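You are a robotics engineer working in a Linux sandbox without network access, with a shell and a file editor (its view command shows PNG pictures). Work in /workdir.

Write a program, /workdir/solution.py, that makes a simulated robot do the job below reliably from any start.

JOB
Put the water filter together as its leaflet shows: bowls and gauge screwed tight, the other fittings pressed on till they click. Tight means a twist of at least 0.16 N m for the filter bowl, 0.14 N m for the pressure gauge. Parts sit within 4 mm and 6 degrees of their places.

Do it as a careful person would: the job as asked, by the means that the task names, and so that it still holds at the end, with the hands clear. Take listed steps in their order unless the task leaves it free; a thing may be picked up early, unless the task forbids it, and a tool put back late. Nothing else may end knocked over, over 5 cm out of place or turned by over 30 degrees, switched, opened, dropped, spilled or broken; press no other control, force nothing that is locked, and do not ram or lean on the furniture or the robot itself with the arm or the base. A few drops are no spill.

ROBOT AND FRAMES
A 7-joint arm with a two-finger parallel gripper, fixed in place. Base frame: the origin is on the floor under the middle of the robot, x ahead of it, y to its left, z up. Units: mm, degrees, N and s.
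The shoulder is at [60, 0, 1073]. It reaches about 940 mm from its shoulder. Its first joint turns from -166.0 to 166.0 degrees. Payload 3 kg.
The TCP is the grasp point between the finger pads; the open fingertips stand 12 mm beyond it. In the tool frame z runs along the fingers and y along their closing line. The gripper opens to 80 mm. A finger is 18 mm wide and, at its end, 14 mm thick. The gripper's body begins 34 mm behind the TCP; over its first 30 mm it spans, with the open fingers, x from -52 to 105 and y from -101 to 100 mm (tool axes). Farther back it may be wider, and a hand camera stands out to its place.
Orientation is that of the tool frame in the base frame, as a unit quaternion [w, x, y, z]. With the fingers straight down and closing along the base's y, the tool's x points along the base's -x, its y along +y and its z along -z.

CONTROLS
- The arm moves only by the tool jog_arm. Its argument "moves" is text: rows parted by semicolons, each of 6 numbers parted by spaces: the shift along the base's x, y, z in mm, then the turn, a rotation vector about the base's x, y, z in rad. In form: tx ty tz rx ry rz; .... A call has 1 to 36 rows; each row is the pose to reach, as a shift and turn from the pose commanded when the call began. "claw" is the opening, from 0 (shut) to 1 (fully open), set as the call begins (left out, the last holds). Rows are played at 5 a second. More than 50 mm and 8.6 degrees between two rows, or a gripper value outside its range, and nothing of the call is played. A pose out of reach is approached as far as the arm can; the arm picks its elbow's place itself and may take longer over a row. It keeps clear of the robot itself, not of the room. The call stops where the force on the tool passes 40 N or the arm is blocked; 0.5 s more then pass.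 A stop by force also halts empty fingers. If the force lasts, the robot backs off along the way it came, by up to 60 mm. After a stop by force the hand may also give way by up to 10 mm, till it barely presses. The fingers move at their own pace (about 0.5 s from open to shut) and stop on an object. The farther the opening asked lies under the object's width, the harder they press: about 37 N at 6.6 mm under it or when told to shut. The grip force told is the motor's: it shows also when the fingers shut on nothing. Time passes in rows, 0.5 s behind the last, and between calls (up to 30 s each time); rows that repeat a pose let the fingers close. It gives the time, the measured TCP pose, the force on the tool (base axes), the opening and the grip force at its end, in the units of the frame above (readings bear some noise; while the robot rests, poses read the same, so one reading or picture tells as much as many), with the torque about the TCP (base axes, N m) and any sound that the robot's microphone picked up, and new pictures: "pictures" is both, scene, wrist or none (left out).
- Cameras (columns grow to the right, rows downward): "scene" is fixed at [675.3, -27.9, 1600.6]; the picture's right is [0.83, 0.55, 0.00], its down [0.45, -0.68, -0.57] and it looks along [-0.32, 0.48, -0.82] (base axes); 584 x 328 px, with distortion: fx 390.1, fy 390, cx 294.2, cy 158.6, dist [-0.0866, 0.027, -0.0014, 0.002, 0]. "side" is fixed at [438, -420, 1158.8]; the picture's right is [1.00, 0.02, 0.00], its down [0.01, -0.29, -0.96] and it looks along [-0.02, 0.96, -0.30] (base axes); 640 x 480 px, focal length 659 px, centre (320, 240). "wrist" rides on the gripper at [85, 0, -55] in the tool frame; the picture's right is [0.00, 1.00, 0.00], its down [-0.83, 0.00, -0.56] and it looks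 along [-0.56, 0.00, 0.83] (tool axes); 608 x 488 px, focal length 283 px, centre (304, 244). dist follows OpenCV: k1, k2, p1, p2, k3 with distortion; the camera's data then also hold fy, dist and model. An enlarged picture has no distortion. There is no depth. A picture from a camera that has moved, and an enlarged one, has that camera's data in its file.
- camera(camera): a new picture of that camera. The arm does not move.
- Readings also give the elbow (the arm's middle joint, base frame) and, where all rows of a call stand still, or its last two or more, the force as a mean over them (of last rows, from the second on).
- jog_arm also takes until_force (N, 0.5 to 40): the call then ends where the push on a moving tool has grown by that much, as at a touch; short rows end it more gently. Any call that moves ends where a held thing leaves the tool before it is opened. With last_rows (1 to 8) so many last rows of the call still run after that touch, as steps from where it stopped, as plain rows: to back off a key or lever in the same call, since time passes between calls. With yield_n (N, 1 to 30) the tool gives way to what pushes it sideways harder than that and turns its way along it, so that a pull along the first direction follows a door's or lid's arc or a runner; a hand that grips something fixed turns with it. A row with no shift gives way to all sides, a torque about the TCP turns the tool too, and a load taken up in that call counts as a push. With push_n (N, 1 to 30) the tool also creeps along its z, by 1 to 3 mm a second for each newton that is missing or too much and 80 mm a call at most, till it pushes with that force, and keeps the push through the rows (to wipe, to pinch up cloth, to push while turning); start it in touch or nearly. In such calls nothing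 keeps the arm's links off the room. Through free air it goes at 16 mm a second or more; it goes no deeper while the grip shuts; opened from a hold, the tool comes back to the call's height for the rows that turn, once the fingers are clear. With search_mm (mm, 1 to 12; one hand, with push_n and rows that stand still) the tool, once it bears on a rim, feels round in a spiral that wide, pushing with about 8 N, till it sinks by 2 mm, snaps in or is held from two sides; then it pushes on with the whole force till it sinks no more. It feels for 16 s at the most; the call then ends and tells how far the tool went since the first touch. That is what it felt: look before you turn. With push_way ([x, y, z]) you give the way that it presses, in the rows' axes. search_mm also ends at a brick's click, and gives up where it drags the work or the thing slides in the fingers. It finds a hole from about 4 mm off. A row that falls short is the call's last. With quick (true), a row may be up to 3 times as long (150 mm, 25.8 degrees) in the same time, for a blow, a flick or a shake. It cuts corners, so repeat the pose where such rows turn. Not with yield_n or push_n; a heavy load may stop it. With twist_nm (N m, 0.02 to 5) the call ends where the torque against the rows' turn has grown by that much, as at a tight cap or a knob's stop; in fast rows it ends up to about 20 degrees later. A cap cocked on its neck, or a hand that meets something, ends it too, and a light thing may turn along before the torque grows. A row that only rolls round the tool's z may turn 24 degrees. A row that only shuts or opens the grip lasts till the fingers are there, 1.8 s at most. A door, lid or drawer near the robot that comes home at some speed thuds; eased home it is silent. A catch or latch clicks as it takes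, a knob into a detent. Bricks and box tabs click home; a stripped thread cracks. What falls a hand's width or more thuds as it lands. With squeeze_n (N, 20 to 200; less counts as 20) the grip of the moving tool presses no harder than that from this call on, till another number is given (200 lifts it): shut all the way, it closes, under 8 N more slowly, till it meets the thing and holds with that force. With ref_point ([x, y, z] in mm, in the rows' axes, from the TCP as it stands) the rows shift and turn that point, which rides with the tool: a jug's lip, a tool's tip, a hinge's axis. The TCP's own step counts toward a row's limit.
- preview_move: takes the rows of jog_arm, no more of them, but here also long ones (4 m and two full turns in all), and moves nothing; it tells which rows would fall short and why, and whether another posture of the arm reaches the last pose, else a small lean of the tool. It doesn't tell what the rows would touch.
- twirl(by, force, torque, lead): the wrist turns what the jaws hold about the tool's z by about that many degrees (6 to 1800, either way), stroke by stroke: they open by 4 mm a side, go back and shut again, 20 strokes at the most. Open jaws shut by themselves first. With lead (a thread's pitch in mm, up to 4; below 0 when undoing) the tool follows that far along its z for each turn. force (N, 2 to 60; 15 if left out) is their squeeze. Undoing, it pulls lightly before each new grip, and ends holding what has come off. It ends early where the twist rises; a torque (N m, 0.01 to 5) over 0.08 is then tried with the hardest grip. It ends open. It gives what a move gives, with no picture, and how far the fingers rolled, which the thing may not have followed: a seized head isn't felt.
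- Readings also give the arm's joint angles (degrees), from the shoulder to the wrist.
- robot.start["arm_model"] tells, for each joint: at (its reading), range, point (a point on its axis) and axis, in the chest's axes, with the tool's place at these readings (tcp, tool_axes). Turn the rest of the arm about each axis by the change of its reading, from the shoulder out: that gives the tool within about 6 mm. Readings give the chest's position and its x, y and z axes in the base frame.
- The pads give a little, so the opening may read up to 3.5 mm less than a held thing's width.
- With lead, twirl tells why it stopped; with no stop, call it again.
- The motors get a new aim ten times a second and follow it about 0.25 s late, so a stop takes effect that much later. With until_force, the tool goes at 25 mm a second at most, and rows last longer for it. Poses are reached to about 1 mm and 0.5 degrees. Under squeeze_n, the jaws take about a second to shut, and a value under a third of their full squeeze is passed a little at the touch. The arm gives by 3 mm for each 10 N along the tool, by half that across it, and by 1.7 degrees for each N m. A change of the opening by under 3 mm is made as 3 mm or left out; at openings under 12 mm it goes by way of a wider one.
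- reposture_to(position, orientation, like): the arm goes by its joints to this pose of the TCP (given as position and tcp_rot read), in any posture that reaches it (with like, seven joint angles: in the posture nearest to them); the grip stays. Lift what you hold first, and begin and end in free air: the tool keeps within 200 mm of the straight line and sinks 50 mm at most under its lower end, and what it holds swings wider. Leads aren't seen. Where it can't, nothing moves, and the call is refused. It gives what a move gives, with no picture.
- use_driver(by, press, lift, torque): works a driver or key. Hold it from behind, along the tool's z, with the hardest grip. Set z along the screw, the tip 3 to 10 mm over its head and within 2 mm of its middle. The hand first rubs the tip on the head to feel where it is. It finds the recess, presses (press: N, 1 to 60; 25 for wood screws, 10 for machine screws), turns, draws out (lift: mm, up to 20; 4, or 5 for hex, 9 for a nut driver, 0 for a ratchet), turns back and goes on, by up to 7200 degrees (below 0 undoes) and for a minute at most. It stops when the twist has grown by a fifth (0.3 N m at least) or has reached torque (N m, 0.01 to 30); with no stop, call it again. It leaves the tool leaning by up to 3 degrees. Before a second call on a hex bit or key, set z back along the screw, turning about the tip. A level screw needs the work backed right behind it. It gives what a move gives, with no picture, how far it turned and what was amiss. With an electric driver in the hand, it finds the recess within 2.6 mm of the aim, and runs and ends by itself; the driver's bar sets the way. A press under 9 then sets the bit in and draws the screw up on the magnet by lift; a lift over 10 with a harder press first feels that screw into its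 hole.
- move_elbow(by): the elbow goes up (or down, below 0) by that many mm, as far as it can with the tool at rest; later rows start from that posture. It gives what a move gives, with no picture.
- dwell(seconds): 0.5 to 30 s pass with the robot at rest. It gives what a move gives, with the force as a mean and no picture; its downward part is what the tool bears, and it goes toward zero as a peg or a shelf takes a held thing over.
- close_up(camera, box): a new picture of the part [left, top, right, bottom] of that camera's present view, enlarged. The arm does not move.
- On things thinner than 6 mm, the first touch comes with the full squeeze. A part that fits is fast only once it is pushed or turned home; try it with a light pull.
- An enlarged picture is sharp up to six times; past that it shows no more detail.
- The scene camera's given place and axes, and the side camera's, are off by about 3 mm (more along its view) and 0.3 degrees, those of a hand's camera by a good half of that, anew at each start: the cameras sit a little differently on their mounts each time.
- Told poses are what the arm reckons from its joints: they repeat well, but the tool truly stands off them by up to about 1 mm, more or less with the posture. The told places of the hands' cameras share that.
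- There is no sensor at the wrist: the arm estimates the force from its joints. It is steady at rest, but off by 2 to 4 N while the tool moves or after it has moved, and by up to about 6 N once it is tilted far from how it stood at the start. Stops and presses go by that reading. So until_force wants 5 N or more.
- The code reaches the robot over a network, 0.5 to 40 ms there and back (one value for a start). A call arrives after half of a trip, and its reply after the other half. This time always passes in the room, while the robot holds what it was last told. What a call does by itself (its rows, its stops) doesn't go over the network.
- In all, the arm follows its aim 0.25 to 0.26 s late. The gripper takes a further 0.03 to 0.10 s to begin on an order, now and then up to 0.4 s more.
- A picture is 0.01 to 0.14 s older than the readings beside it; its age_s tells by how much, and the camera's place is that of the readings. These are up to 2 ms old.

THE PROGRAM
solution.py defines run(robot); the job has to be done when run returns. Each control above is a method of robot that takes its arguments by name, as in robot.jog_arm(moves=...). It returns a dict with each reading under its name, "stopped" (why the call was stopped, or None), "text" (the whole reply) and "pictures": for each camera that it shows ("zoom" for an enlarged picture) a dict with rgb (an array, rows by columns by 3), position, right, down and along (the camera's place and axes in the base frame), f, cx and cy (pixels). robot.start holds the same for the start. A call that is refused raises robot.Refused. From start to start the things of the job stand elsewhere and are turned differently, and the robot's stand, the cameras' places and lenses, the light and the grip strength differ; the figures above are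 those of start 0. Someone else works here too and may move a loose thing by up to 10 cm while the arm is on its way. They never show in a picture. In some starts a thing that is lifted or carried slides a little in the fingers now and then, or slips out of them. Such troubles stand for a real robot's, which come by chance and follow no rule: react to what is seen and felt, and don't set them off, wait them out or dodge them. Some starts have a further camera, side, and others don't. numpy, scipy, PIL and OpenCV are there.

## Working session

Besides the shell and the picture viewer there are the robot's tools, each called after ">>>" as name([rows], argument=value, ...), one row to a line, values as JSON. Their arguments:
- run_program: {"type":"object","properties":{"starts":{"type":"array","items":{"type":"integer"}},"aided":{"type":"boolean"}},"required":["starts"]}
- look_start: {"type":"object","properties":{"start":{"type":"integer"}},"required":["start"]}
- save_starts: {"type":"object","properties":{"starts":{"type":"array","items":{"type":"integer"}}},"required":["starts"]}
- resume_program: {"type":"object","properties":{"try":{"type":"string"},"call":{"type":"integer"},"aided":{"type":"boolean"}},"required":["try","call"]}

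Start 0 reads:
time: 0.0
position: [109.6, 395.7, 1087.5]
tcp_rot: [0.0, 0.0, 1.0, -0.001]
ft_force: [0.0, 0.0, 0.0]
wrist_torque: [0.0, 0.0, 0.0]
width: 80.0
grip_force: 0.1
joint angles: [75.7, -27.0, 6.6, 143.4, 3.3, 63.7, 80.0]
elbow: [32.9, -66.1, 1392.1]
chest position: [-0.1, -0.0, 1073.1]
chest axes: [[1.0, -0.0002, 0.0], [0.0002, 1.0, 0.0], [0.0, 0.0, 1.0]]
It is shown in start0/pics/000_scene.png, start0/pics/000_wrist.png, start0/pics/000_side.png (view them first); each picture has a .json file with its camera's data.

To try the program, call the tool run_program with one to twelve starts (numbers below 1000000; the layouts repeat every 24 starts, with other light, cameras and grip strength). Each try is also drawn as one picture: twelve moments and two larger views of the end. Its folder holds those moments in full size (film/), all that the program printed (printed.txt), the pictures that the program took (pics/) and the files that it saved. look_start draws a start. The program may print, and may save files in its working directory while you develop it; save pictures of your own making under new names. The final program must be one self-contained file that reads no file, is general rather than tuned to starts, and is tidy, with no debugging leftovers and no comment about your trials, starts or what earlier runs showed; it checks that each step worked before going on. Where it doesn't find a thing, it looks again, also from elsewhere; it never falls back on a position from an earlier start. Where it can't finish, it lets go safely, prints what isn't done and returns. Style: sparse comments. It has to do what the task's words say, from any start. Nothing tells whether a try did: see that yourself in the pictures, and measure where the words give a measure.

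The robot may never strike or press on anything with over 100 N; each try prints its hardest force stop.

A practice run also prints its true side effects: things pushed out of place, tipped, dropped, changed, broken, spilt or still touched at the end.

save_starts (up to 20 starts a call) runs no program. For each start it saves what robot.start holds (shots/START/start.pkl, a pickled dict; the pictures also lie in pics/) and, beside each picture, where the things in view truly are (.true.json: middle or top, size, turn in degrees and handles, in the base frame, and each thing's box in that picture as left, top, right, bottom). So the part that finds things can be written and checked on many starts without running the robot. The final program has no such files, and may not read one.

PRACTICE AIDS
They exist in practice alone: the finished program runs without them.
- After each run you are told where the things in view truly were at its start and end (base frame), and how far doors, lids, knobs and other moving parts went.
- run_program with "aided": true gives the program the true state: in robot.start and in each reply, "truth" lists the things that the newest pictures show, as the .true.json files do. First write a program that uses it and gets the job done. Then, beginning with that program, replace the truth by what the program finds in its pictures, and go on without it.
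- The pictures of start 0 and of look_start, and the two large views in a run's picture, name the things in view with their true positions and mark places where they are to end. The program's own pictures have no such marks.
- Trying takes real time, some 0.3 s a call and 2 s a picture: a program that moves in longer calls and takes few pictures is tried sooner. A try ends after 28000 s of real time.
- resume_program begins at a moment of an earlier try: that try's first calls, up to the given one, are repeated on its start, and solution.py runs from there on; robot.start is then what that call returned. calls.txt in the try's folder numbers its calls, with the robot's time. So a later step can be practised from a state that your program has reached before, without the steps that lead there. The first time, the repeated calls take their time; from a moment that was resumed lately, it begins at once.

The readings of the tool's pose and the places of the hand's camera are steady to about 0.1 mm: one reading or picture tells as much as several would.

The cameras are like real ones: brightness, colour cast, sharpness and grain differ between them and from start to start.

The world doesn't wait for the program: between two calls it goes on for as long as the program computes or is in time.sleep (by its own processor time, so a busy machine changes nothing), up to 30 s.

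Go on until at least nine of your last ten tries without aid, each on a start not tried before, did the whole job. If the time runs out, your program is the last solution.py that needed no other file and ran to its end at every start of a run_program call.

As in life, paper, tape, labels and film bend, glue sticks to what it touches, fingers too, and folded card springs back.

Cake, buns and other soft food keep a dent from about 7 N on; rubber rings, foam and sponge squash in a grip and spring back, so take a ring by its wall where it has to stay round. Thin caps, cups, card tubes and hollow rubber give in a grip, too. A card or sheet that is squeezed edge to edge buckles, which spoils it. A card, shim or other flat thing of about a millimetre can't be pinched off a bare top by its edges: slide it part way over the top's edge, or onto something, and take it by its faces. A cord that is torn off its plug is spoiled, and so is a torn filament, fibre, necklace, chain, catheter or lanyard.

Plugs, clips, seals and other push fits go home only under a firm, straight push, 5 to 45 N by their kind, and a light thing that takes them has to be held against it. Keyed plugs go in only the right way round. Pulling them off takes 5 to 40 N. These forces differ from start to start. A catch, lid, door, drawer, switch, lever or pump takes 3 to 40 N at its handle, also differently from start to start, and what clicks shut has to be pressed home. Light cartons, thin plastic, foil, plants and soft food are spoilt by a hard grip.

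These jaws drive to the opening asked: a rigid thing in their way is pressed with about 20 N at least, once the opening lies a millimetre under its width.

```bash
cd /workdir; ls -laR . | head -50; cat start0/pics/*.json; nproc; free -g; python3 -V; python3 -c "import cv2, scipy, numpy; print(cv2.__version__, scipy.__version__, numpy.__version__)"
```

```text
.:
total 16
drwxr-xr-x  4 agent agent 4096 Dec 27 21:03 .
drwxr-xr-x 22 root  root  4096 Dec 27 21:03 ..
drwxr-xr-x  2 agent agent 4096 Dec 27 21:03 pics
drwxr-xr-x  3 agent agent 4096 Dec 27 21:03 start0

./pics:
total 8
drwxr-xr-x 2 agent agent 4096 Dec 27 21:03 .
drwxr-xr-x 4 agent agent 4096 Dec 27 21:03 ..

./start0:
total 12
drwxr-xr-x 3 agent agent 4096 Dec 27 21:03 .
drwxr-xr-x 4 agent agent 4096 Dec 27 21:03 ..
drwxr-xr-x 2 agent agent 4096 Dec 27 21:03 pics

./start0/pics:
total 1268
drwxr-xr-x 2 agent agent   4096 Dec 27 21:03 .
drwxr-xr-x 3 agent agent   4096 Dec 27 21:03 ..
-rw-r--r-- 1 agent agent    270 Jan  1  1970 000_scene.json
-rw-r--r-- 1 agent agent 331769 Jan  1  1970 000_scene.png
-rw-r--r-- 1 agent agent    195 Jan  1  1970 000_side.json
-rw-r--r-- 1 agent agent 495854 Jan  1  1970 000_side.png
-rw-r--r-- 1 agent agent    194 Jan  1  1970 000_wrist.json
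-rw-r--r-- 1 agent agent 444212 Jan  1  1970 000_wrist.png
{"position": [675.3, -27.9, 1600.6], "right": [0.835, 0.5502, 0.0], "down": [0.451, -0.6844, -0.5729], "along": [-0.3152, 0.4784, -0.8196], "f": 390.1, "cx": 294.2, "cy": 158.6, "fy": 390.0, "dist": [-0.0866, 0.027, -0.0014, 0.002, 0], "model": "radial", "age_s": 0.074}{"position": [438.0, -420.0, 1158.8], "right": [0.9997, 0.0226, 0.0], "down": [0.0067, -0.295, -0.9555], "along": [-0.0216, 0.9552, -0.2951], "f": 659.4, "cx": 320.0, "cy": 240.0, "age_s": 0.121}{"position": [24.3, 395.6, 1142.5], "right": [0.0012, 1.0, -0.0012], "down": [0.8267, -0.0004, 0.5627], "along": [0.5627, -0.0017, -0.8267], "f": 282.8, "cx": 304.0, "cy": 244.0, "age_s": 0.022}2
               total        used        free      shared  buff/cache   available
Mem:               3           0           3           0           0           3
Swap:              0           0           0
Python 3.13.15
4.12.0 1.16.1 2.3.5
```

View /workdir/start0/pics/000_scene.png

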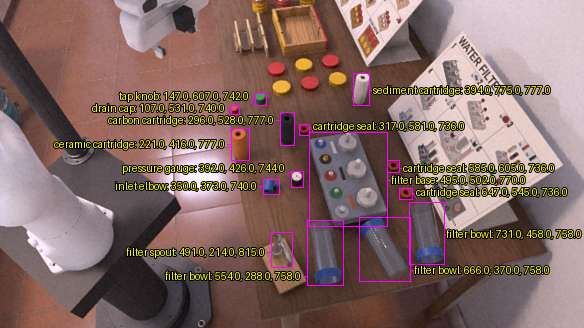

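View /workdir/start0/pics/000_wrist.png

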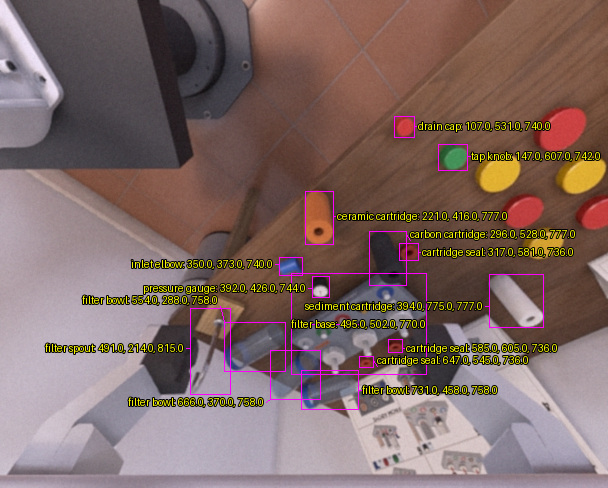

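View /workdir/start0/pics/000_side.png

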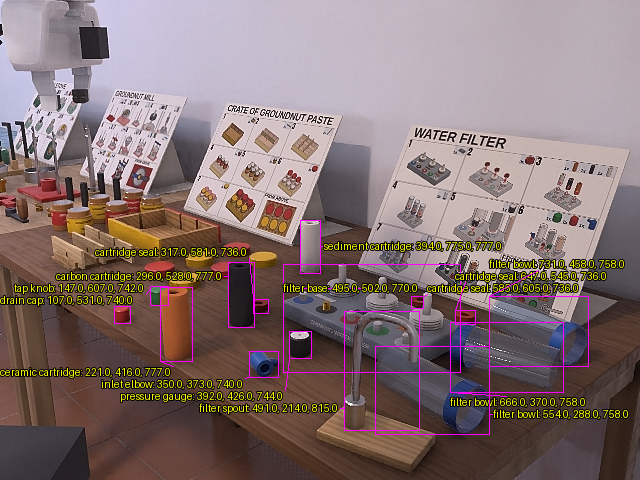

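>>> save_starts(starts=[0,1,2,3,4,5,6,7,8,9,10,11])

```text
shots/0: start.pkl, pics/000_scene.true.json, pics/000_wrist.true.json, pics/000_side.true.json
shots/1: start.pkl, pics/000_scene.true.json, pics/000_wrist.true.json, pics/000_side.true.json
shots/2: start.pkl, pics/000_scene.true.json, pics/000_wrist.true.json, pics/000_side.true.json
shots/3: start.pkl, pics/000_scene.true.json, pics/000_wrist.true.json, pics/000_side.true.json
shots/4: start.pkl, pics/000_scene.true.json, pics/000_wrist.true.json, pics/000_side.true.json
shots/5: start.pkl, pics/000_scene.true.json, pics/000_wrist.true.json, pics/000_side.true.json
shots/6: start.pkl, pics/000_scene.true.json, pics/000_wrist.true.json, pics/000_side.true.json
shots/7: start.pkl, pics/000_scene.true.json, pics/000_wrist.true.json, pics/000_side.true.json
shots/8: start.pkl, pics/000_scene.true.json, pics/000_wrist.true.json, pics/000_side.true.json
shots/9: start.pkl, pics/000_scene.true.json, pics/000_wrist.true.json, pics/000_side.true.json
shots/10: start.pkl, pics/000_scene.true.json, pics/000_wrist.true.json, pics/000_side.true.json
shots/11: start.pkl, pics/000_scene.true.json, pics/000_wrist.true.json, pics/000_side.true.json
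```

```bash
cd /workdir; ls -R shots | head -40; cat shots/0/pics/000_scene.true.json | python3 -m json.tool --compact
```

```text
shots:
0
1
10
11
2
3
4
5
6
7
8
9

shots/0:
pics
start.pkl

shots/0/pics:
000_scene.json
000_scene.png
000_scene.true.json
000_side.json
000_side.png
000_side.true.json
000_wrist.json
000_wrist.png
000_wrist.true.json

shots/1:
pics
start.pkl

shots/1/pics:
000_scene.json
000_scene.png
000_scene.true.json
000_side.json
000_side.png
000_side.true.json
{"time_s":0.0,"things":[{"name":"filter base","centre":[495.0,502.0,770.0],"size":[254.0,134.0,80.0],"yaw":-45.0,"tilt":0,"foot_top_z":[730.0,810.0],"box":[309,132,387,226]},{"name":"cartridge seal","centre":[585.0,605.0,736.0],"size":[31.0,29.0,12.0],"yaw":-55.0,"tilt":0,"foot_top_z":[730.0,742.0],"box":[387,160,399,172]},{"name":"sediment cartridge","centre":[394.0,775.0,777.0],"size":[39.0,39.0,95.0],"yaw":-69.0,"tilt":0,"foot_top_z":[730.0,825.0],"box":[353,73,369,105]},{"name":"cartridge seal","centre":[317.0,581.0,736.0],"size":[31.0,29.0,12.0],"yaw":133.0,"tilt":0,"foot_top_z":[730.0,742.0],"box":[299,124,309,135]},{"name":"carbon cartridge","centre":[296.0,528.0,777.0],"size":[39.0,39.0,95.0],"yaw":125.0,"tilt":0,"foot_top_z":[730.0,825.0],"box":[280,112,294,145]},{"name":"cartridge seal","centre":[647.0,545.0,736.0],"size":[31.0,29.0,12.0],"yaw":-104.0,"tilt":0,"foot_top_z":[730.0,742.0],"box":[399,188,412,199]},{"name":"ceramic cartridge","centre":[221.0,416.0,777.0],"size":[39.0,39.0,95.0],"yaw":-96.0,"tilt":0,"foot_top_z":[730.0,825.0],"box":[231,128,249,160]},{"name":"filter bowl","centre":[731.0,458.0,758.0],"size":[57.0,57.0,132.0],"yaw":122.0,"tilt":90,"foot_top_z":[730.0,787.0],"box":[409,202,444,264]},{"name":"filter bowl","centre":[666.0,370.0,758.0],"size":[57.0,57.0,132.0],"yaw":-35.0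,"tilt":90,"foot_top_z":[730.0,787.0],"box":[359,217,410,281]},{"name":"filter bowl","centre":[554.0,288.0,758.0],"size":[57.0,57.0,132.0],"yaw":130.0,"tilt":90,"foot_top_z":[730.0,787.0],"box":[307,220,343,285]},{"name":"inlet elbow","centre":[350.0,373.0,740.0],"size":[38.0,24.0,32.0],"yaw":-155.0,"tilt":91,"foot_top_z":[723.0,758.0],"box":[263,179,279,194]},{"name":"pressure gauge","centre":[392.0,426.0,744.0],"size":[31.0,30.0,28.0],"yaw":144.0,"tilt":0,"foot_top_z":[730.0,758.0],"box":[291,171,303,187]},{"name":"drain cap","centre":[107.0,531.0,740.0],"size":[23.0,22.0,20.0],"yaw":-15.0,"tilt":0,"foot_top_z":[730.0,750.0],"box":[231,105,239,114]},{"name":"tap knob","centre":[147.0,607.0,742.0],"size":[31.0,30.0,24.0],"yaw":-176.0,"tilt":0,"foot_top_z":[730.0,754.0],"box":[255,93,266,105]},{"name":"filter spout","centre":[491.0,214.0,815.0],"size":[83.0,24.0,146.0],"yaw":-31.0,"tilt":1,"foot_top_z":[741.0,889.0],"box":[271,232,292,267]}]}
```

>>> save_starts(starts=[12,13,14,15,16,17,18,19,20,21,22,23])

```text
shots/12: start.pkl, pics/000_scene.true.json, pics/000_wrist.true.json, pics/000_side.true.json
shots/13: start.pkl, pics/000_scene.true.json, pics/000_wrist.true.json, pics/000_side.true.json
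shots/14: start.pkl, pics/000_scene.true.json, pics/000_wrist.true.json, pics/000_side.true.json
shots/15: start.pkl, pics/000_scene.true.json, pics/000_wrist.true.json, pics/000_side.true.json
shots/16: start.pkl, pics/000_scene.true.json, pics/000_wrist.true.json, pics/000_side.true.json
shots/17: start.pkl, pics/000_scene.true.json, pics/000_wrist.true.json, pics/000_side.true.json
shots/18: start.pkl, pics/000_scene.true.json, pics/000_wrist.true.json, pics/000_side.true.json
shots/19: start.pkl, pics/000_scene.true.json, pics/000_wrist.true.json, pics/000_side.true.json
shots/20: start.pkl, pics/000_scene.true.json, pics/000_wrist.true.json, pics/000_side.true.json
shots/21: start.pkl, pics/000_scene.true.json, pics/000_wrist.true.json, pics/000_side.true.json
shots/22: start.pkl, pics/000_scene.true.json, pics/000_wrist.true.json, pics/000_side.true.json
shots/23: start.pkl, pics/000_scene.true.json, pics/000_wrist.true.json, pics/000_side.true.json
```

```bash
cd /workdir; python3 -c "
import pickle
d=pickle.load(open('shots/0/start.pkl','rb'))
for k,v in d.items():
    if k=='pictures':
        for c,p in v.items(): print(c,{a:(b if a!='rgb' else b.shape) for a,b in p.items()})
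    else: print(k,v)
"
mkdir -p tmp; python3 -c "
from PIL import Image
import os
for cam in ['scene','side','wrist']:
  for part in range(2):
    ims=[Image.open(f'shots/{i}/pics/000_{cam}.png') if os.path.exists(f'shots/{i}/pics/000_{cam}.png') else None for i in range(part*12,part*12+12)]
    w,h=[i for i in ims if i][0].size if any(ims) else (1,1)
    M=Image.new('RGB',(w*3,h*4))
    for k,i in enumerate(ims):
        if i: M.paste(i,((k%3)*w,(k//3)*h))
    M.save(f'tmp/m_{cam}_{part}.png')
"; ls shots/*/pics/*side.png
```

```text
stopped None
text time: 0.0
position: [109.6, 395.7, 1087.5]
tcp_rot: [0.0, 0.0, 1.0, -0.001]
ft_force: [0.0, 0.0, 0.0]
wrist_torque: [0.0, 0.0, 0.0]
width: 80.0
grip_force: 0.1
joint angles: [75.7, -27.0, 6.6, 143.4, 3.3, 63.7, 80.0]
elbow: [32.9, -66.1, 1392.1]
chest position: [-0.1, -0.0, 1073.1]
chest axes: [[1.0, -0.0002, 0.0], [0.0002, 1.0, 0.0], [0.0, 0.0, 1.0]]
time 0.0
position [109.6, 395.7, 1087.5]
tcp_rot [0.0, 0.0, 1.0, -0.001]
ft_force [0.0, 0.0, 0.0]
wrist_torque [0.0, 0.0, 0.0]
width 80.0
grip_force 0.1
joint angles [75.7, -27.0, 6.6, 143.4, 3.3, 63.7, 80.0]
elbow [32.9, -66.1, 1392.1]
chest position [-0.1, -0.0, 1073.1]
chest axes [[1.0, -0.0002, 0.0], [0.0002, 1.0, 0.0], [0.0, 0.0, 1.0]]
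scene {'position': array([ 675.3,  -27.9, 1600.6]), 'right': array([0.835 , 0.5502, 0.    ]), 'down': array([ 0.451 , -0.6844, -0.5729]), 'along': array([-0.3152,  0.4784, -0.8196]), 'f': 390.1, 'cx': 294.2, 'cy': 158.6, 'fy': 390.0, 'dist': array([-0.0866,  0.027 , -0.0014,  0.002 ,  0.    ]), 'model': 'radial', 'age_s': 0.074, 'rgb': (328, 584, 3)}
wrist {'position': array([  24.3,  395.6, 1142.5]), 'right': array([ 0.0012,  1.    , -0.0012]), 'down': array([ 8.267e-01, -4.000e-04,  5.627e-01]), 'along': array([ 0.5627, -0.0017, -0.8267]), 'f': 282.8, 'cx': 304.0, 'cy': 244.0, 'age_s': 0.022, 'rgb': (488, 608, 3)}
side {'position': array([ 438. , -420. , 1158.8]), 'right': array([0.9997, 0.0226, 0.    ]), 'down': array([ 0.0067, -0.295 , -0.9555]), 'along': array([-0.0216,  0.9552, -0.2951]), 'f': 659.4, 'cx': 320.0, 'cy': 240.0, 'age_s': 0.121, 'rgb': (480, 640, 3)}
arm_model {'at': [75.66, -27.03, 6.57, 143.36, 3.35, 63.66, 80.05], 'range': [[-164.0, 164.0], [-99.0, 99.0], [-164.0, 164.0], [6.0, 174.0], [-164.0, 164.0], [-33.0, 179.0], [-209.0, 119.0]], 'point': [[60.0, 0.0, 0.0], [60.0, 0.0, 0.0], [24.4, -139.1, 281.5], [33.4, -66.1, 318.7], [94.5, 309.5, 221.4], [94.5, 309.5, 221.4], [109.7, 396.0, 114.3]], 'axis': [[0.0, 0.0, 1.0], [-0.9689, 0.2476, 0.0], [-0.1125, -0.4403, 0.8908], [-0.9877, 0.1473, -0.052], [0.155, 0.8818, -0.4454], [-0.9849, 0.1732, 0.0003], [-0.0006, -0.0017, -1.0]], 'slides': [False, False, False, False, False, False, False], 'tcp': [109.6, 395.8, 14.3], 'tool_axes': [[-1.0, 0.0004, 0.0006], [0.0004, 1.0, -0.0017], [-0.0006, -0.0017, -1.0]]}
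shots/0/pics/000_side.png
shots/1/pics/000_side.png
shots/10/pics/000_side.png
shots/11/pics/000_side.png
shots/12/pics/000_side.png
shots/13/pics/000_side.png
shots/14/pics/000_side.png
shots/15/pics/000_side.png
shots/16/pics/000_side.png
shots/17/pics/000_side.png
shots/18/pics/000_side.png
shots/19/pics/000_side.png
shots/2/pics/000_side.png
shots/20/pics/000_side.png
shots/21/pics/000_side.png
shots/22/pics/000_side.png
shots/23/pics/000_side.png
shots/3/pics/000_side.png
shots/4/pics/000_side.png
shots/5/pics/000_side.png
shots/6/pics/000_side.png
shots/7/pics/000_side.png
shots/8/pics/000_side.png
shots/9/pics/000_side.png
```

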